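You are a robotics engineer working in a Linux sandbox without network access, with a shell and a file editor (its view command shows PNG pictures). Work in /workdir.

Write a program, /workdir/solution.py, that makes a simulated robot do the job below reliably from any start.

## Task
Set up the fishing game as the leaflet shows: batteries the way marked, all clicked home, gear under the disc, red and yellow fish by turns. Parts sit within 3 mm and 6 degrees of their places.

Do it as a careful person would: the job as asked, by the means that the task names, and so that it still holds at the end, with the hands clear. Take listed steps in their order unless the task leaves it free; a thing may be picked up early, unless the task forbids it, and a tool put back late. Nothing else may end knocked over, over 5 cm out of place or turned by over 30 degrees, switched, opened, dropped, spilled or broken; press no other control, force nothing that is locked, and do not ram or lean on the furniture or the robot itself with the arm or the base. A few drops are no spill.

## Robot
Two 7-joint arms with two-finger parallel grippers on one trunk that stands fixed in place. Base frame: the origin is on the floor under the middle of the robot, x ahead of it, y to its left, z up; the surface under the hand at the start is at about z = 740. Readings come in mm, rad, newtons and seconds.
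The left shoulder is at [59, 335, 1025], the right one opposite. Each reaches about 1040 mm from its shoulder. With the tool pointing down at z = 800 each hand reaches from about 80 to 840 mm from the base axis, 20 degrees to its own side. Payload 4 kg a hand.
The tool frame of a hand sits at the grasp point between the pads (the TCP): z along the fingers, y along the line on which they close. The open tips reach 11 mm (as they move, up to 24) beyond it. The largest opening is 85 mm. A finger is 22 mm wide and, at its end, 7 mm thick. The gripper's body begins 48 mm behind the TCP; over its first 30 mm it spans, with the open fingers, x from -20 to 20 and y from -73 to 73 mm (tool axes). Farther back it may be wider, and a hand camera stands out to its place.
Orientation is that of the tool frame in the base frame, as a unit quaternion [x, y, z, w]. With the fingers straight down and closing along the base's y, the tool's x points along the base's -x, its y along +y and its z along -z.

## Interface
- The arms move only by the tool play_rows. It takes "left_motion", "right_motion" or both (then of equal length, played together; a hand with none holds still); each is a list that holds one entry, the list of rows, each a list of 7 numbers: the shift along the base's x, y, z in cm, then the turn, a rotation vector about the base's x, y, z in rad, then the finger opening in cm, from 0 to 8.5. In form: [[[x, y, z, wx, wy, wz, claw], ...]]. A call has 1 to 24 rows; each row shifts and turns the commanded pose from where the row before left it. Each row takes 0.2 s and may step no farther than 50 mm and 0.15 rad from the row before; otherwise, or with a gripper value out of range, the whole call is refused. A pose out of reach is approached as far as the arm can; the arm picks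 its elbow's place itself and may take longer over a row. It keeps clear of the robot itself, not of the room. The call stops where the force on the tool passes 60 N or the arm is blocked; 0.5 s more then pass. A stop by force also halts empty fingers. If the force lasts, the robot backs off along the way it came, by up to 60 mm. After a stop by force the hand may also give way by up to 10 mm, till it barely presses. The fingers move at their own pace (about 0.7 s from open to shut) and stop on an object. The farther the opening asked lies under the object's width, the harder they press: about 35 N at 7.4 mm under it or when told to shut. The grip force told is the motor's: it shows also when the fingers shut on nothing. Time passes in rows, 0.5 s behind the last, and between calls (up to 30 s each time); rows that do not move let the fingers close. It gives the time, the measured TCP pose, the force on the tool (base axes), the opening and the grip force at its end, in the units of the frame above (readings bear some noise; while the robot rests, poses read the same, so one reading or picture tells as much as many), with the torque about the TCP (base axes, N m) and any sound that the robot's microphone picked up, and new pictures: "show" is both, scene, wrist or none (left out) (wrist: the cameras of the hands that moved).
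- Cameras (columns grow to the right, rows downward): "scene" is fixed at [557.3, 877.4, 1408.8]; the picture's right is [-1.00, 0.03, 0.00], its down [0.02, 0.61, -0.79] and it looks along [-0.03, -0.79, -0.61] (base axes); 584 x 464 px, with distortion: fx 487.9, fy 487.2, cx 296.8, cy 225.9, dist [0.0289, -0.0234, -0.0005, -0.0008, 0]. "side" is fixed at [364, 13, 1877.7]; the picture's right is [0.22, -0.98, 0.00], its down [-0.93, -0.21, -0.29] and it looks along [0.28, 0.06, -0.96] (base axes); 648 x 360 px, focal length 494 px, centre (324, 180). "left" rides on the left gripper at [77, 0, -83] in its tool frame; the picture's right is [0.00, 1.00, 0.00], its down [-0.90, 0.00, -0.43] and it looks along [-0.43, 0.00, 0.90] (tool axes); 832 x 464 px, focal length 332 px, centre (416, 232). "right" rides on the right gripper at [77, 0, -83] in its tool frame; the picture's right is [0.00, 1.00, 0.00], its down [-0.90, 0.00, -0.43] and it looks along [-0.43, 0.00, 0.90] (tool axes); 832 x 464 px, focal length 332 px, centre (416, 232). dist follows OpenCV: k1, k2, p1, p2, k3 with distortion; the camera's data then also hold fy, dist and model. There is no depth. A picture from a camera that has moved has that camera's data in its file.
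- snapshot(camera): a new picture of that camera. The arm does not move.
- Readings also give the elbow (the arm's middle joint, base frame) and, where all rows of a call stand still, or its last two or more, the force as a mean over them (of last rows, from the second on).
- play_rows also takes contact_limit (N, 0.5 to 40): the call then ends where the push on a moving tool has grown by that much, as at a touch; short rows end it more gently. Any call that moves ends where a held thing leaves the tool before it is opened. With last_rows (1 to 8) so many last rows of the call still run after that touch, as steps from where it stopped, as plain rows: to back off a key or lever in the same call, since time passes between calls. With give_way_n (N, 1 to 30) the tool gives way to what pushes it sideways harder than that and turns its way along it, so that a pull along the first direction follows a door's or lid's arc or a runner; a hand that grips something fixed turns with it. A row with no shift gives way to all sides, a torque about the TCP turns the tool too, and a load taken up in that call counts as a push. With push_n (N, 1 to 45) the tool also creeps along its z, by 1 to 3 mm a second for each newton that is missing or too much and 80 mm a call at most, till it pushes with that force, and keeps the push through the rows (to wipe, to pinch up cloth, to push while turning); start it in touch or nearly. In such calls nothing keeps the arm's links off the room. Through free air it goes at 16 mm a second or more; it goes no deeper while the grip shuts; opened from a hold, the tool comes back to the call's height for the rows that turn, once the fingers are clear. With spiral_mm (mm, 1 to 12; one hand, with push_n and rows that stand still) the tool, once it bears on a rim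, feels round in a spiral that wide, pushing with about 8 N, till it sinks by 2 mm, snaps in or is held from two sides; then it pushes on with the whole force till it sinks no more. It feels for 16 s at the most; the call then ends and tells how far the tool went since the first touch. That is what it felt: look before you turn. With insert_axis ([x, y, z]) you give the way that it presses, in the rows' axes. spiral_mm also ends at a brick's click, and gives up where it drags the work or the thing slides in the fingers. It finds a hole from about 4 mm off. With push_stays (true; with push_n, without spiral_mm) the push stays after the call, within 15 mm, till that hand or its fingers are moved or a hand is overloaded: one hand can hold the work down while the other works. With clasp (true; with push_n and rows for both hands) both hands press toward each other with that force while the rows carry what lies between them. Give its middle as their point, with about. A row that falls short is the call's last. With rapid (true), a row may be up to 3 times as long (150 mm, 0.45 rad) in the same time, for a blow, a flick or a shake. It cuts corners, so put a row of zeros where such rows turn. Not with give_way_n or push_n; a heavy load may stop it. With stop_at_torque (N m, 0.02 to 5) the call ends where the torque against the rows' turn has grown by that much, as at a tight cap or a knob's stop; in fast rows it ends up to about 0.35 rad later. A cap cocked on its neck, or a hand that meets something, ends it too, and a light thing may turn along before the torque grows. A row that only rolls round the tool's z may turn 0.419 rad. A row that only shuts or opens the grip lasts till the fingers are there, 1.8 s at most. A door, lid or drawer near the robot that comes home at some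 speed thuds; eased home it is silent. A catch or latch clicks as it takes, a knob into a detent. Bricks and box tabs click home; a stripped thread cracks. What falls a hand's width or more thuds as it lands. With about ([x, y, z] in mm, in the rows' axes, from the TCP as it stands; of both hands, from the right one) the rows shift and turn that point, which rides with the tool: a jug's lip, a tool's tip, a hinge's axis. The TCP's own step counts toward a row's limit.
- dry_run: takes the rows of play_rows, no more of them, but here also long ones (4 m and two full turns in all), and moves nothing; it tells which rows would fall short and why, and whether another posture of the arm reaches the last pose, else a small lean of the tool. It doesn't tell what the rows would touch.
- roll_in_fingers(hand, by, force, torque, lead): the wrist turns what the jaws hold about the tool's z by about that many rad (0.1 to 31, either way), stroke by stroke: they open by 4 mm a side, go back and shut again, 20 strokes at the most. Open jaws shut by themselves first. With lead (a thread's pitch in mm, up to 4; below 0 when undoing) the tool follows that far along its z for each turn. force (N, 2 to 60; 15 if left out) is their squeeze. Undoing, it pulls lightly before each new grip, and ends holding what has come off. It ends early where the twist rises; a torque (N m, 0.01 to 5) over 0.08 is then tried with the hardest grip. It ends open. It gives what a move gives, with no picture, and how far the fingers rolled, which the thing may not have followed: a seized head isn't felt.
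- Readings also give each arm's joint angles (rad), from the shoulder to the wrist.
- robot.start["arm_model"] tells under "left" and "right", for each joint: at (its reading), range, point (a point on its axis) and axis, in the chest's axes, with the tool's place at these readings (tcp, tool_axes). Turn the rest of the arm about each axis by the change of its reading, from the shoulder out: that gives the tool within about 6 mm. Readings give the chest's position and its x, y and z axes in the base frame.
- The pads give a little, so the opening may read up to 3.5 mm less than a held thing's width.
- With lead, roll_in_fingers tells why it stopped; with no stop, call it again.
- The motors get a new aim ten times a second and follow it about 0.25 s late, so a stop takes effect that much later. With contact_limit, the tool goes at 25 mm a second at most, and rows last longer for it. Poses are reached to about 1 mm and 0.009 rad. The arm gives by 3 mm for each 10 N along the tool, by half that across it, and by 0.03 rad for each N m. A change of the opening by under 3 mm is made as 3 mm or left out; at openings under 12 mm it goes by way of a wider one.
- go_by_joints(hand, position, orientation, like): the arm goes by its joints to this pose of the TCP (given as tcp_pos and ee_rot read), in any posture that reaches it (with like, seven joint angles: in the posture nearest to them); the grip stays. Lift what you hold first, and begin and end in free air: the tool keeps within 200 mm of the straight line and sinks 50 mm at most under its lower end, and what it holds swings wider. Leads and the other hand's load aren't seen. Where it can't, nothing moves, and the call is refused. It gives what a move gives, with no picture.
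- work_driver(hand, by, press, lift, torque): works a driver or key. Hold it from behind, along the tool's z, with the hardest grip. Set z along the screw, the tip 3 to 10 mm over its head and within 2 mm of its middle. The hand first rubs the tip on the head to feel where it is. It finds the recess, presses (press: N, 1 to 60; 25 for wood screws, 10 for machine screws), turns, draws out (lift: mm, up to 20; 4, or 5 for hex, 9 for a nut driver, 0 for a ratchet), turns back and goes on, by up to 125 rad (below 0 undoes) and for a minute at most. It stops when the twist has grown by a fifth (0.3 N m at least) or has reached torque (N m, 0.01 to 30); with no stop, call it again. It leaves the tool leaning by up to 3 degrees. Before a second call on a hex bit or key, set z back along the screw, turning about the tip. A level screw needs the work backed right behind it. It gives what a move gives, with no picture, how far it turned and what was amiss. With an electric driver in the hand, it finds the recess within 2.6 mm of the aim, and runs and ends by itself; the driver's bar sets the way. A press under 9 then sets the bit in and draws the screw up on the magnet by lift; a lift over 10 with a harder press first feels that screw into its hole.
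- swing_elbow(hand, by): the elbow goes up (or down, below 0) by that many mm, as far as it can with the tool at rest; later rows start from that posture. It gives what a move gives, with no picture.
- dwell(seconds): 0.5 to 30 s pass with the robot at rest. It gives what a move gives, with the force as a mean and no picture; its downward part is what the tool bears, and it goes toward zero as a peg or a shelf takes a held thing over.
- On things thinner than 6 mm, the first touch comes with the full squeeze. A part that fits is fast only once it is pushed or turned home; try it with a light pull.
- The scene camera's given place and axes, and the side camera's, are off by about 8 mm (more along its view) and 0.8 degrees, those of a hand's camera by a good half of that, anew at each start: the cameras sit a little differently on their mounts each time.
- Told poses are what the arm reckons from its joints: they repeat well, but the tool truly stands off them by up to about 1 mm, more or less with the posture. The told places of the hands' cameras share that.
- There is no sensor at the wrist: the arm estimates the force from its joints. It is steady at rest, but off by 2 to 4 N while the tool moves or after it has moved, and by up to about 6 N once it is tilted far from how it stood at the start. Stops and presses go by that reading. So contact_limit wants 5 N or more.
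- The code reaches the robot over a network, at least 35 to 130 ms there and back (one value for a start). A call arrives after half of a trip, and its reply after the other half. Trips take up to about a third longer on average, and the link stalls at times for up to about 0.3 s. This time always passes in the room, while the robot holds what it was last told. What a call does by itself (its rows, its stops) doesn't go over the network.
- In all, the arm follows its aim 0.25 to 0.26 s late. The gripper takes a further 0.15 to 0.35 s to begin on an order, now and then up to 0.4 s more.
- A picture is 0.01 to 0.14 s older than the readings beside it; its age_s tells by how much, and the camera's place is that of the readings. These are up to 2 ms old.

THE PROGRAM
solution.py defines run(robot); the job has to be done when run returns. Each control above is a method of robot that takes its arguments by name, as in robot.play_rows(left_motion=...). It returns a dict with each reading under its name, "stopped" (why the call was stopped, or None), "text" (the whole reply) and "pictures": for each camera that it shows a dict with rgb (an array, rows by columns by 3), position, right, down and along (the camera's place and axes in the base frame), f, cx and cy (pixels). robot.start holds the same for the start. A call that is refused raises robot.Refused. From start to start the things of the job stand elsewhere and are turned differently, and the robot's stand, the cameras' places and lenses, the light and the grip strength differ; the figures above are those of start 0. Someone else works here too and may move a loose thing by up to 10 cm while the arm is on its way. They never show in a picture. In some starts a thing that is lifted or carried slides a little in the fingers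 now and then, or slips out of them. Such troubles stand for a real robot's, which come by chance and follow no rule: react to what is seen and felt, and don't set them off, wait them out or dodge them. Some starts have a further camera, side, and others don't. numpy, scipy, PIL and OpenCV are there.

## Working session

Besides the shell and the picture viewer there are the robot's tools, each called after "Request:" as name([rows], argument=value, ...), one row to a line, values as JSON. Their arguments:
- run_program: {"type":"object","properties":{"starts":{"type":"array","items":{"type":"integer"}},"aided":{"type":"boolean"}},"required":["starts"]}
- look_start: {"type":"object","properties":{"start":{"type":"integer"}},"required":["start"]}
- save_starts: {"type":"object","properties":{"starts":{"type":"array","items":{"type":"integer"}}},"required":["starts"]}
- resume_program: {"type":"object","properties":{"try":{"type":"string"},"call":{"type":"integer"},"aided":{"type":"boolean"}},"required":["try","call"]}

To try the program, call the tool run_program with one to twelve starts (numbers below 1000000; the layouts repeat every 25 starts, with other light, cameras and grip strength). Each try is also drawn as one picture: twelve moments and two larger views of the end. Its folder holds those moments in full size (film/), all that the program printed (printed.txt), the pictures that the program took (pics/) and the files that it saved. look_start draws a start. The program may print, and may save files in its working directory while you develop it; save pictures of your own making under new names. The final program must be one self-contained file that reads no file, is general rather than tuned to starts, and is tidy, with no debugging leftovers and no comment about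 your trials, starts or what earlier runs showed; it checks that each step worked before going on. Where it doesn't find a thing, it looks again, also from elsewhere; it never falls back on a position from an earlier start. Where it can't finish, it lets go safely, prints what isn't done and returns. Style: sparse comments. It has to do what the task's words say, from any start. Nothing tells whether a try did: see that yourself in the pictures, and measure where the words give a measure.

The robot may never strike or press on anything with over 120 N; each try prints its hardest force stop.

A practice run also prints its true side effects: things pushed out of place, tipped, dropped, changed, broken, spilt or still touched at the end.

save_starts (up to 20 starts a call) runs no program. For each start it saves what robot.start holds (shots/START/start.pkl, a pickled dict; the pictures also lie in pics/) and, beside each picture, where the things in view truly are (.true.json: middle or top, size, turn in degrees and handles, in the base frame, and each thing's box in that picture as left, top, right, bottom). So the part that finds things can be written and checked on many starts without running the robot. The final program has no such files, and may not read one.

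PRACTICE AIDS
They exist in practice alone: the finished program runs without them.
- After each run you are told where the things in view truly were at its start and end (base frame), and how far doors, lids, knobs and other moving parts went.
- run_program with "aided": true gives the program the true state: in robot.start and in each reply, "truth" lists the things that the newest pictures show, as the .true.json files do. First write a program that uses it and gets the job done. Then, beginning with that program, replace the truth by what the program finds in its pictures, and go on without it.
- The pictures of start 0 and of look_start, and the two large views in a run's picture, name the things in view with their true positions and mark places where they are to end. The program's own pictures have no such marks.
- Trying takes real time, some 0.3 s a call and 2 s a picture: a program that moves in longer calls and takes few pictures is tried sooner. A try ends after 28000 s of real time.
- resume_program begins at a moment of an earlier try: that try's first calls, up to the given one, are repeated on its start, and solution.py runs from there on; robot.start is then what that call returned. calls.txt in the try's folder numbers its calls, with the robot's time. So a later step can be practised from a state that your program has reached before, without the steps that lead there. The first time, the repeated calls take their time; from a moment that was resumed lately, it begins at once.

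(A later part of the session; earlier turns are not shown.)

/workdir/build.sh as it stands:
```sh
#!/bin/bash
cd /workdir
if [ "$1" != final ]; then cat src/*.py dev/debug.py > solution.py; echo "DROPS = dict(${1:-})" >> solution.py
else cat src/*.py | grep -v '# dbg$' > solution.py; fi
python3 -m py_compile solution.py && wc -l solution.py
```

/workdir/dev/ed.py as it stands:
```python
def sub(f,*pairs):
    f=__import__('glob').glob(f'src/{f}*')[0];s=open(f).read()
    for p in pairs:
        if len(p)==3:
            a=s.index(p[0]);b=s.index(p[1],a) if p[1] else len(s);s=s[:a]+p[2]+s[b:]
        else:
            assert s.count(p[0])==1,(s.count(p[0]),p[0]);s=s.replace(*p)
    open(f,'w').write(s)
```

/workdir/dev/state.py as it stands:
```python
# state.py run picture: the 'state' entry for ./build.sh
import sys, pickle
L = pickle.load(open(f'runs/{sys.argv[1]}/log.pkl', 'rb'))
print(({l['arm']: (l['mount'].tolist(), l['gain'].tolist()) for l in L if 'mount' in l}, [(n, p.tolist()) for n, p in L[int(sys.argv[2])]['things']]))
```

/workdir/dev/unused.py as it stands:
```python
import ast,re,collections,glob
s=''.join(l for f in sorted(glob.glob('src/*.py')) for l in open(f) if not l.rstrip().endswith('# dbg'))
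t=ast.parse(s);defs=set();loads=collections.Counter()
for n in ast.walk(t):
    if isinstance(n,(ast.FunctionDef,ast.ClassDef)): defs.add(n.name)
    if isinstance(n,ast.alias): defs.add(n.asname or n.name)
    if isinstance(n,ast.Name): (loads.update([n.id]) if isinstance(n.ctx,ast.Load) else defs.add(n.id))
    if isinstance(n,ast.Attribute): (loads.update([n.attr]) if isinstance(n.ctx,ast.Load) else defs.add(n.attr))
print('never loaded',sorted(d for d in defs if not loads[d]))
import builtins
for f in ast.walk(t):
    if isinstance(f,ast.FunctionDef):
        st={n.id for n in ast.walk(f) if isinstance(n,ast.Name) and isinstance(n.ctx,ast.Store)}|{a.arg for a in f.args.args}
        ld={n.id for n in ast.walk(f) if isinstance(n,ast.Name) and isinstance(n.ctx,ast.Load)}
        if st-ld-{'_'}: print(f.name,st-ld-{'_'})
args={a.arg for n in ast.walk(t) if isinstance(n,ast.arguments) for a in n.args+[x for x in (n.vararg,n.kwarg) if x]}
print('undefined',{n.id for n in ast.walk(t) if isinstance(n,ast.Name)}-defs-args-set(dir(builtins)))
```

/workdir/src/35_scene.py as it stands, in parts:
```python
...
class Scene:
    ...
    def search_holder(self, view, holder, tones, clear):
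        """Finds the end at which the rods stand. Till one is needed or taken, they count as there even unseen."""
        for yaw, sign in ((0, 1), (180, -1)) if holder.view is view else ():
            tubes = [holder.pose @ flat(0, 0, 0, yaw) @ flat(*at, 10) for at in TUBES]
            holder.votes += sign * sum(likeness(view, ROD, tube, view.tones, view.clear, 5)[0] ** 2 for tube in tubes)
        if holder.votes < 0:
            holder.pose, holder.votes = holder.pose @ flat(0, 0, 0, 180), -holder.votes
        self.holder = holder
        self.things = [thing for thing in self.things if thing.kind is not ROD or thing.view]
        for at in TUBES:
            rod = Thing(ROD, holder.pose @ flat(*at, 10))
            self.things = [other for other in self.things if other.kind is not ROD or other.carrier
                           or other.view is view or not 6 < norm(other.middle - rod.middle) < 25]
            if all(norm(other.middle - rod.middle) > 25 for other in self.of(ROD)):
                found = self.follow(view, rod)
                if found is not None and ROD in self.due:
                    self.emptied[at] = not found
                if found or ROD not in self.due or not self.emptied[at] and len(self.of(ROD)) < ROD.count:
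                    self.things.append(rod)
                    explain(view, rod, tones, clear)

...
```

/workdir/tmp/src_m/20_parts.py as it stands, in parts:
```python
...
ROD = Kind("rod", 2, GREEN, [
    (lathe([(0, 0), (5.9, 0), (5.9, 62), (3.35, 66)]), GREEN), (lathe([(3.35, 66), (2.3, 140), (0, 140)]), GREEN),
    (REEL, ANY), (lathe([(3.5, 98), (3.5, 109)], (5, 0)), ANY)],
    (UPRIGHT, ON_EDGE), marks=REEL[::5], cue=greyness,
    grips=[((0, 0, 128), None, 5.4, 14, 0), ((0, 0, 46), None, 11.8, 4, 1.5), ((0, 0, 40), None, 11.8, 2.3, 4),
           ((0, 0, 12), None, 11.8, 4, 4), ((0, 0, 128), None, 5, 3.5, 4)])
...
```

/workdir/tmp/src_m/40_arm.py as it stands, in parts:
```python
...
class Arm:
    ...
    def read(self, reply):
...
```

View /workdir/tmp/a.png

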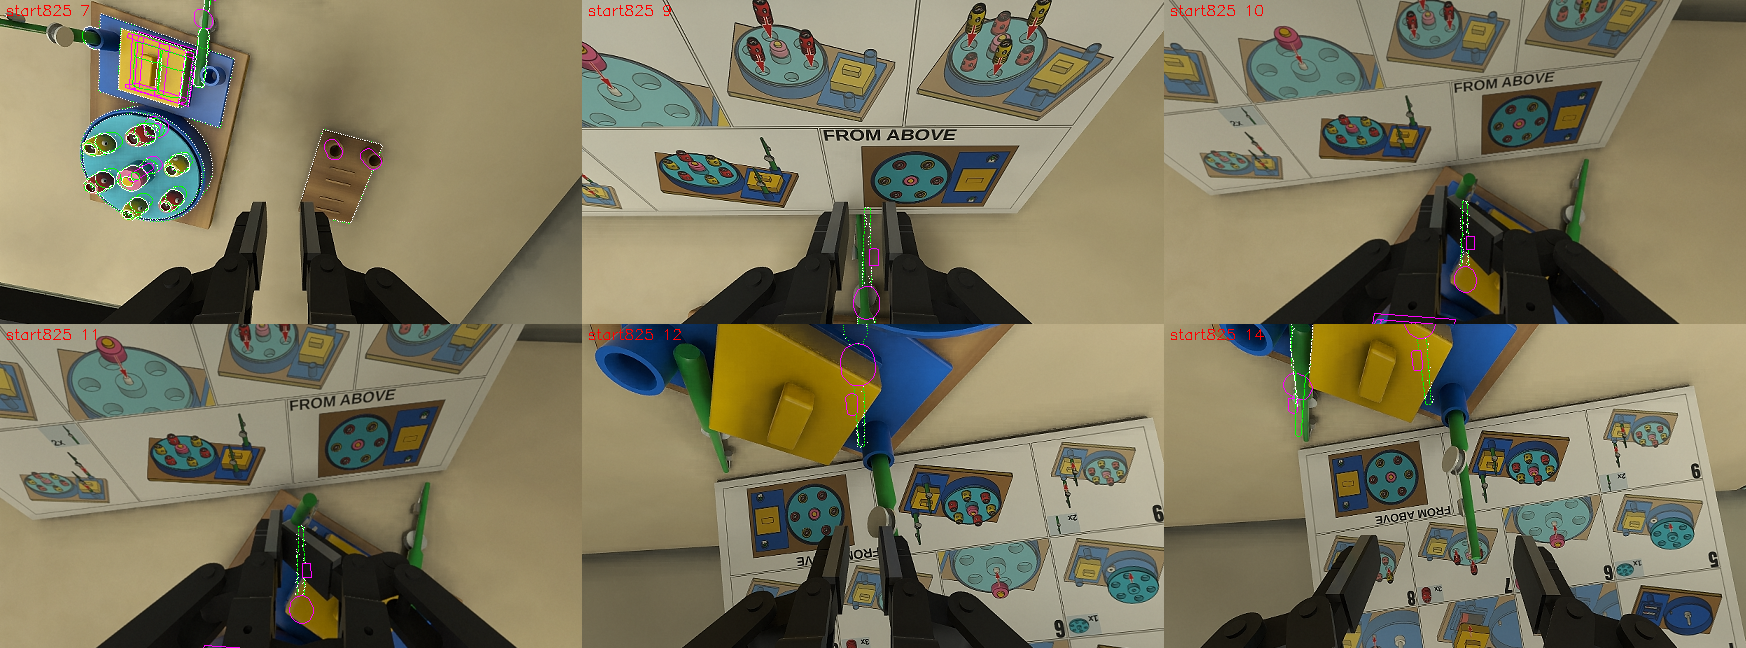

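```bash
cd /workdir && export OMP_NUM_THREADS=1 && cat > tmp/e.py <<'E'
exec(open('dev/ed.py').read())
sub('35',("if thing.kind is not ROD or thing.view]","if thing.kind is not ROD or thing.view or thing.carrier]"))
E
python3 tmp/e.py; ./build.sh "{'pre':13,'state':$(python3 dev/state.py 042_start825 197)}"
```

```text
2286 solution.py
```

Request:
resume_program(try="042_start825", call=548, aided=true)

```text
start 825: the program ran to its end; ended at 1602 s after 92 calls; force stops 0; side effects: none; picture: runs/044_start825/film.png
truly, at the start (base frame, mm): fishing game base middle [660.0, 31.0, 776.0], turned -1.0 degrees; drive gear middle [548.0, -182.0, 745.0], turned 152.0 degrees; pond disc middle [531.0, 250.0, 760.0], turned -56.0 degrees; red toy fish middle [705.0, 251.0, 760.0], turned -62.0 degrees; yellow toy fish middle [750.0, 196.0, 760.0], turned -113.0 degrees; red toy fish middle [691.0, 395.0, 760.0], turned -59.0 degrees; yellow toy fish middle [539.0, 475.0, 760.0], turned -135.0 degrees; red toy fish middle [748.0, 367.0, 760.0], turned 152.0 degrees; yellow toy fish middle [849.0, 415.0, 760.0], turned 150.0 degrees; toy fishing rod middle [715.0, -208.0, 820.0], turned -88.0 degrees; toy fishing rod middle [716.0, -264.0, 820.0], turned -88.0 degrees; round battery middle [739.0, -425.0, 753.0], turned 21.0 degrees; round battery middle [717.0, -345.0, 753.0], turned -37.0 degrees; battery cover middle [803.0, -195.0, 758.0], turned 108.0 degrees; hub cap middle [894.0, -239.0, 749.0], turned -29.0 degrees
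truly, at the end (base frame, mm): fishing game base middle [660.0, 31.0, 776.0], turned -1.0 degrees; pond disc middle [618.0, 33.0, 783.0], turned -61.0 degrees; red toy fish middle [592.0, 80.0, 795.0], turned 7.0 degrees; yellow toy fish middle [565.0, 34.0, 795.0], turned -1.0 degrees; red toy fish middle [673.0, 32.0, 795.0], turned -2.0 degrees; yellow toy fish middle [646.0, 80.0, 795.0], turned 1.0 degrees; red toy fish middle [591.0, -13.0, 795.0], turned -2.0 degrees; yellow toy fish middle [645.0, -15.0, 795.0], turned 126.0 degrees; toy fishing rod middle [765.0, 91.0, 830.0], turned -9.0 degrees; toy fishing rod middle [764.0, -32.0, 830.0], turned 166.0 degrees; battery cover middle [750.0, 30.0, 786.0], turned -1.0 degrees; hub cap middle [618.0, 32.0, 814.0], turned 161.0 degrees; parts holder middle [664.0, -238.0, 760.0], turned -88.0 degrees
Trying again: the fingers did not close on the rod.
```

```bash
cd /workdir && ./build.sh final && cp solution.py tmp/final_045.py && python3 dev/unused.py; awk 'length>120' solution.py | head; grep -c dbg solution.py; cat dev/measure.py; head -c 1200 tmp/m37.py
```

```text
2142 solution.py
never loaded ['_', '__init__', '__post_init__', 'run']
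depth {'self'}
cells {'self'}
spots {'self'}
undefined {'problem', 'refusal', 'trouble'}
0
import numpy as np
# base x y yaw | disc x y yaw | 6 fish (r,y,r,y,r,y) x y | 2 rods x y yaw | cover x y yaw | cap x y | gear x y yaw | 2 batteries x y yaw
def R(a): a=np.radians(a);return np.array([[np.cos(a),-np.sin(a)],[np.sin(a),np.cos(a)]])
w=lambda a,p:(a+p/2)%p-p/2
def measure(D):
  for line in D.strip().split('\n'):
    n,*g=line.split('|');b,d,f,r,c,cap,gear,bat=[np.array(x.split(),float) for x in g]
    L=lambda p:R(-b[2])@(p[:2]-b[:2])+(42,0);N=np.linalg.norm
    e=dict(disc=N(L(d)),cap=N(L(cap)),cover=N(L(c)-(132,0)));ang=[w(c[2]-b[2],180),w(d[2]-b[2],60)]
    P=[R(w(d[2]-b[2],60)+60*k)@(54,0) for k in range(6)];F=[N(L(p)-P,axis=1) for p in f.reshape(6,2)];k=[x.argmin() for x in F]
    e['fish']=max(x.min() for x in F)
    e['rod']=max(N(abs(L(p[:2]+R(p[2])@(0,2.5)))-(146,64)) for p in r.reshape(2,3))
    if len(gear): e['gear']=N(L(gear)-(58,0));ang.append(w(gear[2]-b[2],90))
    if len(bat): e['bat']=max(N(abs(L(p))-(132,15)) for p in bat.reshape(-1,3));ang+=[w(p[2]-b[2],360) for p in bat.reshape(-1,3)]
    print(n,{a:round(float(v),1) for a,v in e.items()},'deg',max(np.abs(ang)),'by turns',sorted(k[::2])==[0,2,4] and sorted(k[1::2])==[1,3,5])
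exec(open('dev/measure.py').read())
measure('''
3000|660 32 -1|618 33 -61|593 80 564 34 671 32 646 80 590 -14 645 -15|765 -37 25 767 91 12|750 30 -1|618 33|677 31 -180|751 45 -2 750 15 -1
3001|425 -30 4|383 -33 5|436 -29 414 -78 352 11 405 15 360 -82 329 -39|533 -89 5 524 38 -3|514 -24 -176|383 -34|440 -30 94|513 -9 4 515 -39 5
3002|528 -94 -90|528 -52 -31|482 -25 529 2 575 -26 575 -79 528 -105 482 -79|461 -197 -103 589 -197 -93|528 -184 -90|528 -52|528 -110 180|543 -184 -90 513 -184 -90
3003|465 -192 14|425 -202 -167|388 -163 462 -242 409 -254 373 -215 477 -191 440 -151|582 -231 9 551 -107 8|553 -170 14|425 -202|481 -188 105|549 -155 15 556 -184 14
3004|503 -81 7|461 -85 -114|440 -134 493 -129 514 -80 408 -91 429 -42 483 -36|613 -136 -2 599 -7 -1|592 -71 7|461 -86||594 -85 7
3005|622 -79 -87|620 -37 -86|573 -13 668 -62 665 -7 617 17 624 -91 576 -67|562 -186 -93 689 -179 -90|627 -169 93|620 -37|623 -95 3|642 -168 -86 612 -169 -87
3006|542 12 171|583 5 -71|601 -46 548 -36 618 45 566 55 530 15 636 -6|450 95 177 429 -32 166|453 27 171|583 6|526 15 -10|455 42 171 450 12 171
3007|632 19 90|632 -23 -90|586 -50 586 3 679 -51 632 -78 633 30 679 3|693 124 -103 571 122 81|632 109 -90|632 -23
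```

Request:
run_program(starts=[3012,3013,3014,3015,3016,3017,3018,3019,3020,3021,3022,3023])

```text
start 3012: the program ran to its end; ended at 837 s after 348 calls; force stops 0; side effects: none; picture: runs/045_start3012/film.png
truly, at the start (base frame, mm): fishing game base middle [620.0, -10.0, 776.0], turned -91.0 degrees; drive gear middle [659.0, -414.0, 745.0], turned -55.0 degrees; pond disc middle [664.0, 259.0, 760.0], turned -80.0 degrees; red toy fish middle [816.0, 130.0, 760.0], turned 180.0 degrees; yellow toy fish middle [751.0, 107.0, 760.0], turned -155.0 degrees; red toy fish middle [784.0, 228.0, 760.0], turned -96.0 degrees; yellow toy fish middle [595.0, 400.0, 760.0], turned 171.0 degrees; red toy fish middle [591.0, 467.0, 760.0], turned -16.0 degrees; yellow toy fish middle [731.0, 495.0, 760.0], turned 126.0 degrees; toy fishing rod middle [593.0, -226.0, 820.0], turned -104.0 degrees; toy fishing rod middle [579.0, -280.0, 820.0], turned -104.0 degrees; round battery middle [809.0, -414.0, 753.0], turned 161.0 degrees; round battery middle [657.0, -264.0, 753.0], turned 119.0 degrees; battery cover middle [550.0, -404.0, 758.0], turned 123.0 degrees; hub cap middle [760.0, -222.0, 749.0], turned -93.0 degrees; parts holder middle [537.0, -240.0, 760.0], turned -104.0 degrees
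truly, at the end (base frame, mm): fishing game base middle [620.0, -10.0, 776.0], turned -91.0 degrees; drive gear middle [620.0, -26.0, 765.0], turned -90.0 degrees; pond disc middle [621.0, 32.0, 783.0], turned -91.0 degrees; red toy fish middle [575.0, 59.0, 795.0], turned -92.0 degrees; yellow toy fish middle [668.0, 4.0, 795.0], turned -96.0 degrees; red toy fish middle [668.0, 58.0, 795.0], turned -90.0 degrees; yellow toy fish middle [622.0, 85.0, 795.0], turned -89.0 degrees; red toy fish middle [619.0, -22.0, 795.0], turned -92.0 degrees; yellow toy fish middle [574.0, 5.0, 795.0], turned -90.0 degrees; toy fishing rod middle [552.0, -114.0, 830.0], turned -94.0 degrees; toy fishing rod middle [680.0, -115.0, 830.0], turned -95.0 degrees; round battery middle [634.0, -101.0, 773.0], turned -91.0 degrees; round battery middle [604.0, -100.0, 773.0], turned -91.0 degrees; battery cover middle [619.0, -100.0, 786.0], turned 89.0 degrees; hub cap middle [620.0, 32.0, 814.0], turned -91.0 degrees; parts holder middle [536.0, -240.0, 760.0], turned -105.0 degrees
Trying again: the battery has slipped out of the fingers.
Trying again: the yellow fish has slipped out of the fingers.

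start 3013: the program ran to its end; ended at 742 s after 317 calls; force stops 0; side effects: none; picture: runs/045_start3013/film.png
truly, at the start (base frame, mm): fishing game base middle [545.0, -176.0, 776.0], turned -16.0 degrees; drive gear middle [660.0, -478.0, 745.0], turned -106.0 degrees; pond disc middle [451.0, 100.0, 760.0], turned 151.0 degrees; red toy fish middle [755.0, -46.0, 760.0], turned 93.0 degrees; yellow toy fish middle [682.0, 103.0, 760.0], turned -97.0 degrees; red toy fish middle [716.0, 184.0, 760.0], turned -45.0 degrees; yellow toy fish middle [467.0, 253.0, 760.0], turned -98.0 degrees; red toy fish middle [518.0, 274.0, 760.0], turned -135.0 degrees; yellow toy fish middle [598.0, 215.0, 760.0], turned -100.0 degrees; toy fishing rod middle [646.0, -357.0, 820.0], turned -90.0 degrees; toy fishing rod middle [646.0, -413.0, 820.0], turned -90.0 degrees; round battery middle [429.0, -371.0, 753.0], turned -48.0 degrees; round battery middle [812.0, -339.0, 753.0], turned -131.0 degrees; battery cover middle [717.0, -368.0, 758.0], turned 175.0 degrees; hub cap middle [450.0, -490.0, 749.0], turned 175.0 degrees; parts holder middle [595.0, -385.0, 760.0], turned -90.0 degrees
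truly, at the end (base frame, mm): fishing game base middle [545.0, -176.0, 776.0], turned -16.0 degrees; drive gear middle [561.0, -180.0, 765.0], turned -107.0 degrees; pond disc middle [505.0, -163.0, 783.0], turned 164.0 degrees; red toy fish middle [467.0, -201.0, 795.0], turned -13.0 degrees; yellow toy fish middle [453.0, -150.0, 795.0], turned -10.0 degrees; red toy fish middle [557.0, -179.0, 795.0], turned -12.0 degrees; yellow toy fish middle [518.0, -217.0, 795.0], turned -18.0 degrees; red toy fish middle [491.0, -111.0, 795.0], turned -19.0 degrees; yellow toy fish middle [544.0, -126.0, 795.0], turned -16.0 degrees; toy fishing rod middle [626.0, -268.0, 830.0], turned -30.0 degrees; toy fishing rod middle [662.0, -146.0, 830.0], turned -25.0 degrees; round battery middle [636.0, -186.0, 773.0], turned -15.0 degrees; round battery middle [628.0, -215.0, 773.0], turned -17.0 degrees; battery cover middle [632.0, -200.0, 786.0], turned 164.0 degrees; hub cap middle [505.0, -164.0, 814.0], turned 180.0 degrees; parts holder middle [595.0, -385.0, 760.0], turned -90.0 degrees

start 3014: the program ran to its end; ended at 712 s after 309 calls; force stops 0; side effects: none; picture: runs/045_start3014/film.png
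truly, at the start (base frame, mm): fishing game base middle [438.0, -73.0, 776.0], turned -90.0 degrees; drive gear middle [595.0, -428.0, 745.0], turned 153.0 degrees; pond disc middle [567.0, 209.0, 760.0], turned -80.0 degrees; red toy fish middle [725.0, 103.0, 760.0], turned -81.0 degrees; yellow toy fish middle [736.0, 163.0, 760.0], turned 170.0 degrees; red toy fish middle [718.0, 263.0, 760.0], turned 13.0 degrees; yellow toy fish middle [621.0, 345.0, 760.0], turned 118.0 degrees; red toy fish middle [566.0, 397.0, 760.0], turned -105.0 degrees; yellow toy fish middle [694.0, 323.0, 760.0], turned 77.0 degrees; toy fishing rod middle [568.0, -300.0, 820.0], turned -113.0 degrees; toy fishing rod middle [546.0, -352.0, 820.0], turned -113.0 degrees; round battery middle [627.0, -48.0, 753.0], turned 95.0 degrees; round battery middle [704.0, -181.0, 753.0], turned 43.0 degrees; battery cover middle [705.0, -276.0, 758.0], turned -139.0 degrees; hub cap middle [698.0, -398.0, 749.0], turned -8.0 degrees; parts holder middle [509.0, -306.0, 760.0], turned -113.0 degrees
truly, at the end (base frame, mm): fishing game base middle [438.0, -73.0, 776.0], turned -90.0 degrees; drive gear middle [437.0, -89.0, 765.0], turned 89.0 degrees; pond disc middle [438.0, -31.0, 783.0], turned -90.0 degrees; red toy fish middle [391.0, -4.0, 795.0], turned -89.0 degrees; yellow toy fish middle [438.0, 22.0, 795.0], turned -93.0 degrees; red toy fish middle [485.0, -4.0, 795.0], turned -88.0 degrees; yellow toy fish middle [486.0, -58.0, 795.0], turned -92.0 degrees; red toy fish middle [439.0, -85.0, 795.0], turned -89.0 degrees; yellow toy fish middle [391.0, -59.0, 795.0], turned -92.0 degrees; toy fishing rod middle [499.0, -177.0, 830.0], turned -93.0 degrees; toy fishing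 rod middle [372.0, -177.0, 830.0], turned -94.0 degrees; round battery middle [423.0, -163.0, 773.0], turned -89.0 degrees; round battery middle [453.0, -163.0, 773.0], turned -90.0 degrees; battery cover middle [438.0, -163.0, 786.0], turned -90.0 degrees; hub cap middle [438.0, -31.0, 814.0], turned -13.0 degrees; parts holder middle [509.0, -307.0, 760.0], turned -113.0 degrees

start 3015: the program ran to its end; ended at 757 s after 330 calls; force stops 0; side effects: none; picture: runs/045_start3015/film.png
truly, at the start (base frame, mm): fishing game base middle [558.0, -60.0, 776.0], turned -17.0 degrees; drive gear middle [690.0, -456.0, 745.0], turned -43.0 degrees; pond disc middle [539.0, 185.0, 760.0], turned -91.0 degrees; red toy fish middle [701.0, 179.0, 760.0], turned 42.0 degrees; yellow toy fish middle [816.0, 103.0, 760.0], turned -30.0 degrees; red toy fish middle [745.0, 251.0, 760.0], turned 79.0 degrees; yellow toy fish middle [597.0, 298.0, 760.0], turned 91.0 degrees; red toy fish middle [616.0, 408.0, 760.0], turned 160.0 degrees; yellow toy fish middle [611.0, 354.0, 760.0], turned -14.0 degrees; toy fishing rod middle [630.0, -242.0, 820.0], turned -89.0 degrees; toy fishing rod middle [631.0, -298.0, 820.0], turned -89.0 degrees; round battery middle [419.0, -297.0, 753.0], turned -76.0 degrees; round battery middle [784.0, -2.0, 753.0], turned -99.0 degrees; battery cover middle [463.0, -444.0, 758.0], turned 156.0 degrees; hub cap middle [767.0, -87.0, 749.0], turned -133.0 degrees; parts holder middle [579.0, -271.0, 760.0], turned -89.0 degrees
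truly, at the end (base frame, mm): fishing game base middle [558.0, -60.0, 776.0], turned -17.0 degrees; drive gear middle [574.0, -65.0, 765.0], turned -17.0 degrees; pond disc middle [518.0, -47.0, 783.0], turned -76.0 degrees; red toy fish middle [570.0, -63.0, 795.0], turned -14.0 degrees; yellow toy fish middle [531.0, -101.0, 795.0], turned -22.0 degrees; red toy fish middle [479.0, -85.0, 795.0], turned -15.0 degrees; yellow toy fish middle [466.0, -33.0, 795.0], turned -17.0 degrees; red toy fish middle [505.0, 5.0, 795.0], turned -54.0 degrees; yellow toy fish middle [557.0, -10.0, 795.0], turned -14.0 degrees; toy fishing rod middle [637.0, -154.0, 830.0], turned -20.0 degrees; toy fishing rod middle [676.0, -32.0, 830.0], turned -13.0 degrees; round battery middle [649.0, -72.0, 773.0], turned -17.0 degrees; round battery middle [640.0, -101.0, 773.0], turned -17.0 degrees; battery cover middle [644.0, -87.0, 786.0], turned 163.0 degrees; hub cap middle [518.0, -48.0, 814.0], turned -160.0 degrees; parts holder middle [579.0, -271.0, 760.0], turned -89.0 degrees

start 3016: the program ran to its end; ended at 788 s after 344 calls; force stops 0; side effects: none; picture: runs/045_start3016/film.png
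truly, at the start (base frame, mm): fishing game base middle [551.0, -116.0, 776.0], turned 3.0 degrees; drive gear middle [587.0, -520.0, 745.0], turned -153.0 degrees; pond disc middle [515.0, 245.0, 760.0], turned -116.0 degrees; red toy fish middle [720.0, 85.0, 760.0], turned -109.0 degrees; yellow toy fish middle [667.0, 222.0, 760.0], turned -16.0 degrees; red toy fish middle [772.0, 194.0, 760.0], turned 76.0 degrees; yellow toy fish middle [515.0, 394.0, 760.0], turned -79.0 degrees; red toy fish middle [670.0, 314.0, 760.0], turned 60.0 degrees; yellow toy fish middle [597.0, 431.0, 760.0], turned 1.0 degrees; toy fishing rod middle [646.0, -257.0, 820.0], turned -90.0 degrees; toy fishing rod middle [646.0, -313.0, 820.0], turned -90.0 degrees; round battery middle [802.0, -162.0, 753.0], turned 142.0 degrees; round battery middle [790.0, -353.0, 753.0], turned 66.0 degrees; battery cover middle [421.0, -348.0, 758.0], turned 12.0 degrees; hub cap middle [432.0, -270.0, 749.0], turned 147.0 degrees; parts holder middle [595.0, -285.0, 760.0], turned -90.0 degrees
truly, at the end (base frame, mm): fishing game base middle [551.0, -116.0, 776.0], turned 3.0 degrees; drive gear middle [568.0, -115.0, 765.0], turned -178.0 degrees; pond disc middle [509.0, -119.0, 783.0], turned -116.0 degrees; red toy fish middle [480.0, -74.0, 795.0], turned 3.0 degrees; yellow toy fish middle [532.0, -70.0, 795.0], turned 5.0 degrees; red toy fish middle [486.0, -167.0, 795.0], turned 3.0 degrees; yellow toy fish middle [456.0, -122.0, 795.0], turned 2.0 degrees; red toy fish middle [564.0, -114.0, 795.0], turned 4.0 degrees; yellow toy fish middle [540.0, -163.0, 795.0], turned 3.0 degrees; toy fishing rod middle [653.0, -49.0, 830.0], turned 36.0 degrees; toy fishing rod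 middle [659.0, -177.0, 830.0], turned -1.0 degrees; round battery middle [642.0, -126.0, 773.0], turned 3.0 degrees; round battery middle [640.0, -96.0, 773.0], turned 4.0 degrees; battery cover middle [641.0, -111.0, 786.0], turned 3.0 degrees; hub cap middle [510.0, -119.0, 814.0], turned 149.0 degrees; parts holder middle [595.0, -285.0, 760.0], turned -90.0 degrees
Trying again: the yellow fish has slipped out of the fingers.

start 3017: the program ran to its end; ended at 738 s after 312 calls; force stops 0; side effects: none; picture: runs/045_start3017/film.png
truly, at the start (base frame, mm): fishing game base middle [449.0, 16.0, 776.0], turned 0.0 degrees; drive gear middle [696.0, -240.0, 745.0], turned -114.0 degrees; pond disc middle [563.0, 234.0, 760.0], turned -177.0 degrees; red toy fish middle [745.0, 82.0, 760.0], turned 77.0 degrees; yellow toy fish middle [756.0, 151.0, 760.0], turned 26.0 degrees; red toy fish middle [749.0, 239.0, 760.0], turned -116.0 degrees; yellow toy fish middle [581.0, 451.0, 760.0], turned -9.0 degrees; red toy fish middle [529.0, 419.0, 760.0], turned -134.0 degrees; yellow toy fish middle [739.0, 309.0, 760.0], turned -51.0 degrees; toy fishing rod middle [622.0, -311.0, 820.0], turned -113.0 degrees; toy fishing rod middle [601.0, -363.0, 820.0], turned -113.0 degrees; round battery middle [627.0, -114.0, 753.0], turned -176.0 degrees; round battery middle [670.0, 57.0, 753.0], turned -111.0 degrees; battery cover middle [379.0, -361.0, 758.0], turned -66.0 degrees; hub cap middle [706.0, -350.0, 749.0], turned 85.0 degrees; parts holder middle [564.0, -317.0, 760.0], turned -113.0 degrees
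truly, at the end (base frame, mm): fishing game base middle [449.0, 16.0, 776.0], turned 0.0 degrees; drive gear middle [465.0, 15.0, 765.0], turned 180.0 degrees; pond disc middle [406.0, 16.0, 783.0], turned -180.0 degrees; red toy fish middle [380.0, 63.0, 795.0], turned -1.0 degrees; yellow toy fish middle [434.0, -31.0, 795.0], turned 1.0 degrees; red toy fish middle [381.0, -30.0, 795.0], turned 0.0 degrees; yellow toy fish middle [434.0, 63.0, 795.0], turned -1.0 degrees; red toy fish middle [461.0, 17.0, 795.0], turned -12.0 degrees; yellow toy fish middle [354.0, 16.0, 795.0], turned 9.0 degrees; toy fishing rod middle [552.0, -52.0, 830.0], turned 4.0 degrees; toy fishing rod middle [554.0, 76.0, 830.0], turned 6.0 degrees; round battery middle [538.0, 0.0, 773.0], turned 0.0 degrees; round battery middle [539.0, 30.0, 773.0], turned -1.0 degrees; battery cover middle [539.0, 15.0, 786.0], turned -1.0 degrees; hub cap middle [407.0, 16.0, 815.0], turned 68.0 degrees; parts holder middle [564.0, -317.0, 760.0], turned -113.0 degrees

start 3018: the program ran to its end; ended at 788 s after 333 calls; force stops 0; side effects: none; picture: runs/045_start3018/film.png
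truly, at the start (base frame, mm): fishing game base middle [588.0, -71.0, 776.0], turned -83.0 degrees; drive gear middle [378.0, -277.0, 745.0], turned 112.0 degrees; pond disc middle [596.0, 204.0, 760.0], turned -82.0 degrees; red toy fish middle [731.0, 54.0, 760.0], turned 17.0 degrees; yellow toy fish middle [729.0, 121.0, 760.0], turned -61.0 degrees; red toy fish middle [764.0, 237.0, 760.0], turned -153.0 degrees; yellow toy fish middle [441.0, 312.0, 760.0], turned 39.0 degrees; red toy fish middle [710.0, 347.0, 760.0], turned -101.0 degrees; yellow toy fish middle [649.0, 385.0, 760.0], turned 48.0 degrees; toy fishing rod middle [709.0, -289.0, 820.0], turned -76.0 degrees; toy fishing rod middle [722.0, -343.0, 820.0], turned -76.0 degrees; round battery middle [806.0, -355.0, 753.0], turned 71.0 degrees; round battery middle [779.0, -189.0, 753.0], turned 157.0 degrees; battery cover middle [651.0, -517.0, 758.0], turned -152.0 degrees; hub cap middle [782.0, -72.0, 749.0], turned 4.0 degrees; parts holder middle [666.0, -328.0, 760.0], turned -76.0 degrees
truly, at the end (base frame, mm): fishing game base middle [588.0, -71.0, 776.0], turned -83.0 degrees; drive gear middle [591.0, -87.0, 765.0], turned -174.0 degrees; pond disc middle [583.0, -30.0, 783.0], turned -143.0 degrees; red toy fish middle [534.0, -9.0, 795.0], turned -82.0 degrees; yellow toy fish middle [633.0, -51.0, 795.0], turned -84.0 degrees; red toy fish middle [627.0, 3.0, 795.0], turned -83.0 degrees; yellow toy fish middle [541.0, -63.0, 795.0], turned -84.0 degrees; red toy fish middle [591.0, -83.0, 795.0], turned -81.0 degrees; yellow toy fish middle [576.0, 24.0, 795.0], turned -85.0 degrees; toy fishing rod middle [662.0, -166.0, 830.0], turned -95.0 degrees; toy fishing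 rod middle [535.0, -182.0, 830.0], turned -87.0 degrees; round battery middle [585.0, -163.0, 773.0], turned -83.0 degrees; round battery middle [614.0, -159.0, 773.0], turned -83.0 degrees; battery cover middle [599.0, -161.0, 786.0], turned -83.0 degrees; hub cap middle [583.0, -30.0, 814.0], turned 7.0 degrees; parts holder middle [666.0, -328.0, 760.0], turned -77.0 degrees
Trying again: the cover is not between the fingers.

start 3019: the program ran to its end; ended at 844 s after 362 calls; force stops 0; side effects: none; picture: runs/045_start3019/film.png
truly, at the start (base frame, mm): fishing game base middle [524.0, -93.0, 776.0], turned 166.0 degrees; drive gear middle [393.0, -321.0, 745.0], turned 169.0 degrees; pond disc middle [538.0, 178.0, 760.0], turned -84.0 degrees; red toy fish middle [717.0, -77.0, 760.0], turned -125.0 degrees; yellow toy fish middle [727.0, 112.0, 760.0], turned -67.0 degrees; red toy fish middle [725.0, 180.0, 760.0], turned 108.0 degrees; yellow toy fish middle [568.0, 303.0, 760.0], turned 2.0 degrees; red toy fish middle [742.0, 232.0, 760.0], turned -174.0 degrees; yellow toy fish middle [653.0, 330.0, 760.0], turned -39.0 degrees; toy fishing rod middle [760.0, -266.0, 820.0], turned -88.0 degrees; toy fishing rod middle [763.0, -322.0, 820.0], turned -88.0 degrees; round battery middle [422.0, -264.0, 753.0], turned 146.0 degrees; round battery middle [716.0, -463.0, 753.0], turned 141.0 degrees; battery cover middle [605.0, -493.0, 758.0], turned 34.0 degrees; hub cap middle [774.0, -533.0, 749.0], turned 123.0 degrees; parts holder middle [710.0, -296.0, 760.0], turned -88.0 degrees
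truly, at the end (base frame, mm): fishing game base middle [524.0, -93.0, 776.0], turned 166.0 degrees; drive gear middle [509.0, -89.0, 765.0], turned 164.0 degrees; pond disc middle [565.0, -103.0, 783.0], turned -74.0 degrees; red toy fish middle [603.0, -65.0, 795.0], turned 172.0 degrees; yellow toy fish middle [617.0, -117.0, 795.0], turned -172.0 degrees; red toy fish middle [512.0, -90.0, 795.0], turned 166.0 degrees; yellow toy fish middle [527.0, -143.0, 795.0], turned 165.0 degrees; red toy fish middle [580.0, -156.0, 795.0], turned 160.0 degrees; yellow toy fish middle [550.0, -52.0, 795.0], turned 170.0 degrees; toy fishing rod middle [439.0, -2.0, 830.0], turned -176.0 degrees; toy fishing rod middle [408.0, -126.0, 830.0], turned 153.0 degrees; round battery middle [440.0, -56.0, 773.0], turned 165.0 degrees; round battery middle [433.0, -85.0, 773.0], turned 166.0 degrees; battery cover middle [437.0, -70.0, 786.0], turned -14.0 degrees; hub cap middle [564.0, -103.0, 814.0], turned 160.0 degrees; parts holder middle [710.0, -296.0, 760.0], turned -88.0 degrees
Trying again: the disc has slipped out of the fingers.
Trying again: the hub cap has slipped out of the fingers.

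start 3020: the program ran to its end; ended at 885 s after 385 calls; force stops 0; side effects: none; picture: runs/045_start3020/film.png
truly, at the start (base frame, mm): fishing game base middle [456.0, 65.0, 776.0], turned -167.0 degrees; drive gear middle [380.0, -135.0, 745.0], turned 81.0 degrees; pond disc middle [535.0, 294.0, 760.0], turned 10.0 degrees; red toy fish middle [680.0, 122.0, 760.0], turned -174.0 degrees; yellow toy fish middle [696.0, 197.0, 760.0], turned -25.0 degrees; red toy fish middle [727.0, 321.0, 760.0], turned 4.0 degrees; yellow toy fish middle [499.0, 422.0, 760.0], turned -100.0 degrees; red toy fish middle [629.0, 510.0, 760.0], turned 71.0 degrees; yellow toy fish middle [567.0, 534.0, 760.0], turned -52.0 degrees; toy fishing rod middle [751.0, -31.0, 820.0], turned -76.0 degrees; toy fishing rod middle [765.0, -86.0, 820.0], turned -76.0 degrees; round battery middle [681.0, 28.0, 753.0], turned -21.0 degrees; round battery middle [521.0, -109.0, 753.0], turned -90.0 degrees; battery cover middle [643.0, -249.0, 758.0], turned 155.0 degrees; hub cap middle [531.0, -284.0, 749.0], turned -113.0 degrees; parts holder middle [708.0, -71.0, 760.0], turned -76.0 degrees
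truly, at the end (base frame, mm): fishing game base middle [456.0, 65.0, 776.0], turned -167.0 degrees; drive gear middle [441.0, 61.0, 765.0], turned 104.0 degrees; pond disc middle [497.0, 74.0, 783.0], turned 14.0 degrees; red toy fish middle [445.0, 61.0, 795.0], turned -166.0 degrees; yellow toy fish middle [550.0, 87.0, 795.0], turned -173.0 degrees; red toy fish middle [513.0, 126.0, 795.0], turned -165.0 degrees; yellow toy fish middle [483.0, 22.0, 795.0], turned -165.0 degrees; red toy fish middle [535.0, 35.0, 795.0], turned 135.0 degrees; yellow toy fish middle [460.0, 112.0, 795.0], turned -164.0 degrees; toy fishing rod middle [338.0, 104.0, 830.0], turned -115.0 degrees; toy fishing rod middle [367.0, -21.0, 830.0], turned -92.0 degrees; round battery middle [365.0, 59.0, 773.0], turned -167.0 degrees; round battery middle [372.0, 29.0, 773.0], turned -167.0 degrees; battery cover middle [369.0, 44.0, 786.0], turned -166.0 degrees; hub cap middle [497.0, 74.0, 814.0], turned -71.0 degrees

start 3021: the program ran to its end; ended at 810 s after 354 calls; force stops 0; side effects: none; picture: runs/045_start3021/film.png
truly, at the start (base frame, mm): fishing game base middle [581.0, -135.0, 776.0], turned 3.0 degrees; drive gear middle [403.0, -374.0, 745.0], turned -83.0 degrees; pond disc middle [564.0, 137.0, 760.0], turned -131.0 degrees; red toy fish middle [792.0, 127.0, 760.0], turned 94.0 degrees; yellow toy fish middle [772.0, 70.0, 760.0], turned -106.0 degrees; red toy fish middle [897.0, 138.0, 760.0], turned 109.0 degrees; yellow toy fish middle [407.0, 228.0, 760.0], turned -62.0 degrees; red toy fish middle [452.0, 290.0, 760.0], turned -176.0 degrees; yellow toy fish middle [651.0, 332.0, 760.0], turned 131.0 degrees; toy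 fishing rod middle [590.0, -274.0, 820.0], turned -92.0 degrees; toy fishing rod middle [588.0, -330.0, 820.0], turned -92.0 degrees; round battery middle [691.0, -383.0, 753.0], turned 70.0 degrees; round battery middle [668.0, -309.0, 753.0], turned 84.0 degrees; battery cover middle [546.0, -574.0, 758.0], turned 70.0 degrees; hub cap middle [564.0, -433.0, 749.0], turned -115.0 degrees; parts holder middle [538.0, -300.0, 760.0], turned -92.0 degrees
truly, at the end (base frame, mm): fishing game base middle [581.0, -135.0, 776.0], turned 3.0 degrees; drive gear middle [597.0, -134.0, 765.0], turned -88.0 degrees; pond disc middle [539.0, -137.0, 783.0], turned -116.0 degrees; red toy fish middle [508.0, -92.0, 795.0], turned 6.0 degrees; yellow toy fish middle [569.0, -182.0, 795.0], turned -132.0 degrees; red toy fish middle [515.0, -184.0, 795.0], turned 7.0 degrees; yellow toy fish middle [563.0, -87.0, 795.0], turned -55.0 degrees; red toy fish middle [593.0, -133.0, 795.0], turned 2.0 degrees; yellow toy fish middle [486.0, -140.0, 795.0], turned 9.0 degrees; toy fishing rod middle [680.0, -68.0, 830.0], turned -15.0 degrees; toy fishing rod middle [688.0, -196.0, 830.0], turned 6.0 degrees; round battery middle [670.0, -115.0, 773.0], turned 3.0 degrees; round battery middle [671.0, -145.0, 773.0], turned 4.0 degrees; battery cover middle [671.0, -130.0, 786.0], turned 3.0 degrees; hub cap middle [539.0, -137.0, 814.0], turned -135.0 degrees; parts holder middle [538.0, -300.0, 760.0], turned -92.0 degrees
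Trying again: the red fish has slipped out of the fingers.

start 3022: the program ran to its end; ended at 761 s after 326 calls; force stops 0; side effects: none; picture: runs/045_start3022/film.png
truly, at the start (base frame, mm): fishing game base middle [575.0, -19.0, 776.0], turned 174.0 degrees; drive gear middle [442.0, -263.0, 745.0], turned 92.0 degrees; pond disc middle [480.0, 205.0, 760.0], turned -11.0 degrees; red toy fish middle [729.0, 129.0, 760.0], turned -154.0 degrees; yellow toy fish middle [707.0, 228.0, 760.0], turned 133.0 degrees; red toy fish middle [746.0, 302.0, 760.0], turned -119.0 degrees; yellow toy fish middle [468.0, 419.0, 760.0], turned 152.0 degrees; red toy fish middle [605.0, 391.0, 760.0], turned 141.0 degrees; yellow toy fish middle [675.0, 300.0, 760.0], turned 94.0 degrees; toy fishing rod middle [664.0, -200.0, 820.0], turned -85.0 degrees; toy fishing rod middle [669.0, -255.0, 820.0], turned -85.0 degrees; round battery middle [766.0, -261.0, 753.0], turned 85.0 degrees; round battery middle [436.0, -152.0, 753.0], turned 54.0 degrees; battery cover middle [665.0, -429.0, 758.0], turned -136.0 degrees; hub cap middle [843.0, -354.0, 749.0], turned -133.0 degrees
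truly, at the end (base frame, mm): fishing game base middle [576.0, -19.0, 776.0], turned 174.0 degrees; drive gear middle [560.0, -17.0, 765.0], turned 85.0 degrees; pond disc middle [617.0, -23.0, 783.0], turned -6.0 degrees; red toy fish middle [640.0, -73.0, 795.0], turned 176.0 degrees; yellow toy fish middle [586.0, -68.0, 795.0], turned 178.0 degrees; red toy fish middle [649.0, 21.0, 795.0], turned 178.0 degrees; yellow toy fish middle [672.0, -29.0, 795.0], turned 174.0 degrees; red toy fish middle [564.0, -18.0, 795.0], turned -167.0 degrees; yellow toy fish middle [595.0, 25.0, 795.0], turned 174.0 degrees; toy fishing rod middle [466.0, -68.0, 830.0], turned 161.0 degrees; toy fishing rod middle [480.0, 59.0, 830.0], turned 156.0 degrees; round battery middle [488.0, 6.0, 773.0], turned 173.0 degrees; round battery middle [484.0, -24.0, 773.0], turned 174.0 degrees; battery cover middle [486.0, -9.0, 786.0], turned 174.0 degrees; hub cap middle [617.0, -23.0, 814.0], turned -148.0 degrees; parts holder middle [615.0, -232.0, 760.0], turned -85.0 degrees

start 3023: the program ran to its end; ended at 772 s after 338 calls; force stops 0; side effects: none; picture: runs/045_start3023/film.png
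truly, at the start (base frame, mm): fishing game base middle [605.0, -50.0, 776.0], turned -90.0 degrees; drive gear middle [394.0, -216.0, 745.0], turned -154.0 degrees; pond disc middle [495.0, 218.0, 760.0], turned 118.0 degrees; red toy fish middle [735.0, 233.0, 760.0], turned 56.0 degrees; yellow toy fish middle [680.0, 142.0, 760.0], turned 151.0 degrees; red toy fish middle [758.0, 292.0, 760.0], turned 79.0 degrees; yellow toy fish middle [615.0, 364.0, 760.0], turned -72.0 degrees; red toy fish middle [514.0, 373.0, 760.0], turned 155.0 degrees; yellow toy fish middle [708.0, 372.0, 760.0], turned -70.0 degrees; toy fishing rod middle [647.0, -257.0, 820.0], turned -90.0 degrees; toy fishing rod middle [647.0, -313.0, 820.0], turned -90.0 degrees; round battery middle [747.0, -86.0, 753.0], turned 69.0 degrees; round battery middle [447.0, -84.0, 753.0], turned 165.0 degrees; battery cover middle [727.0, -283.0, 758.0], turned 51.0 degrees; hub cap middle [452.0, -375.0, 749.0], turned 176.0 degrees; parts holder middle [595.0, -285.0, 760.0], turned -90.0 degrees
truly, at the end (base frame, mm): fishing game base middle [605.0, -50.0, 776.0], turned -90.0 degrees; pond disc middle [605.0, -8.0, 783.0], turned 91.0 degrees; red toy fish middle [652.0, 20.0, 795.0], turned -87.0 degrees; yellow toy fish middle [559.0, -36.0, 795.0], turned -85.0 degrees; red toy fish middle [559.0, 18.0, 795.0], turned -88.0 degrees; yellow toy fish middle [653.0, -34.0, 795.0], turned -85.0 degrees; red toy fish middle [606.0, -60.0, 795.0], turned -169.0 degrees; yellow toy fish middle [605.0, 46.0, 795.0], turned -89.0 degrees; toy fishing rod middle [667.0, -154.0, 830.0], turned -88.0 degrees; toy fishing rod middle [538.0, -154.0, 830.0], turned -95.0 degrees; round battery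 middle [590.0, -140.0, 773.0], turned -90.0 degrees; round battery middle [620.0, -140.0, 773.0], turned -89.0 degrees; battery cover middle [605.0, -140.0, 786.0], turned 90.0 degrees; hub cap middle [605.0, -8.0, 814.0], turned 175.0 degrees; parts holder middle [595.0, -285.0, 760.0], turned -90.0 degrees
Trying again: the cover has slipped out of the fingers.
Trying again: the gear cannot be lined up as it is held.
```

```bash
cd /workdir && cmp solution.py tmp/final_045.py && echo same; ls runs | tail -15; ls runs/045_start3023 runs/045_start3023/film; cat runs/045_start3023/printed.txt; cat dev/ends.py; cat dev/measure.py
```

```text
same
042_start830
043_start825
044_start825
045_start3012
045_start3013
045_start3014
045_start3015
045_start3016
045_start3017
045_start3018
045_start3019
045_start3020
045_start3021
045_start3022
045_start3023
runs/045_start3023:
calls.txt
film
film.png
pics
printed.txt
solution.py

runs/045_start3023/film:
00_0s.png
01_23s.png
02_66s.png
03_105s.png
04_136s.png
05_176s.png
06_246s.png
07_309s.png
08_383s.png
09_479s.png
10_665s.png
11_772s.png
Trying again: the cover has slipped out of the fingers.
Trying again: the gear cannot be lined up as it is held.
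# ends.py 'NNN*' ..: the last hand picture of each run, cut out round the pond
import sys, glob, cv2, numpy as np
ims = []
for run in sorted(g for a in sys.argv[1:] for g in glob.glob(f'runs/{a}')):
    fs = sorted(glob.glob(run + '/pics/*.png'), key=lambda f: int(f.split('/')[-1].split('_')[0]))[-3:]; best = None
    for f in fs:
        im = cv2.imread(f); h = cv2.cvtColor(im, cv2.COLOR_BGR2HSV)
        m = cv2.morphologyEx(cv2.inRange(h, (80, 80, 30), (125, 255, 255)), cv2.MORPH_CLOSE, np.ones((15, 15), np.uint8))
        n, _, st, c = cv2.connectedComponentsWithStats(m)
        if n > 1:
            k = 1 + st[1:, 4].argmax()
            if best is None or st[k, 4] > best[0]: best = st[k, 4], im, st[k]
    _, im, (x, y, w, h, _) = best; s = int(max(w, h) * 1.1)
    c = cv2.resize(cv2.getRectSubPix(im, (s, s), (x + w / 2, y + h / 2)), (330, 330), interpolation=cv2.INTER_CUBIC)
    cv2.putText(c, run.split('start')[1], (4, 18), 0, 0.6, (255, 255, 255), 2); ims.append(c)
n = 4 if len(ims) <= 12 else 6
while len(ims) % n: ims.append(ims[0] * 0)
cv2.imwrite('tmp/a.png', np.vstack([np.hstack(ims[i:i + n]) for i in range(0, len(ims), n)]))
import numpy as np
# base x y yaw | disc x y yaw | 6 fish (r,y,r,y,r,y) x y | 2 rods x y yaw | cover x y yaw | cap x y | gear x y yaw | 2 batteries x y yaw
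def R(a): a=np.radians(a);return np.array([[np.cos(a),-np.sin(a)],[np.sin(a),np.cos(a)]])
w=lambda a,p:(a+p/2)%p-p/2
def measure(D):
  for line in D.strip().split('\n'):
    n,*g=line.split('|');b,d,f,r,c,cap,gear,bat=[np.array(x.split(),float) for x in g]
    L=lambda p:R(-b[2])@(p[:2]-b[:2])+(42,0);N=np.linalg.norm
    e=dict(disc=N(L(d)),cap=N(L(cap)),cover=N(L(c)-(132,0)));ang=[w(c[2]-b[2],180),w(d[2]-b[2],60)]
    P=[R(w(d[2]-b[2],60)+60*k)@(54,0) for k in range(6)];F=[N(L(p)-P,axis=1) for p in f.reshape(6,2)];k=[x.argmin() for x in F]
    e['fish']=max(x.min() for x in F)
    e['rod']=max(N(abs(L(p[:2]+R(p[2])@(0,2.5)))-(146,64)) for p in r.reshape(2,3))
    if len(gear): e['gear']=N(L(gear)-(58,0));ang.append(w(gear[2]-b[2],90))
    if len(bat): e['bat']=max(N(abs(L(p))-(132,15)) for p in bat.reshape(-1,3));ang+=[w(p[2]-b[2],360) for p in bat.reshape(-1,3)]
    print(n,{a:round(float(v),1) for a,v in e.items()},'deg',max(np.abs(ang)),'by turns',sorted(k[::2])==[0,2,4] and sorted(k[1::2])==[1,3,5])
```

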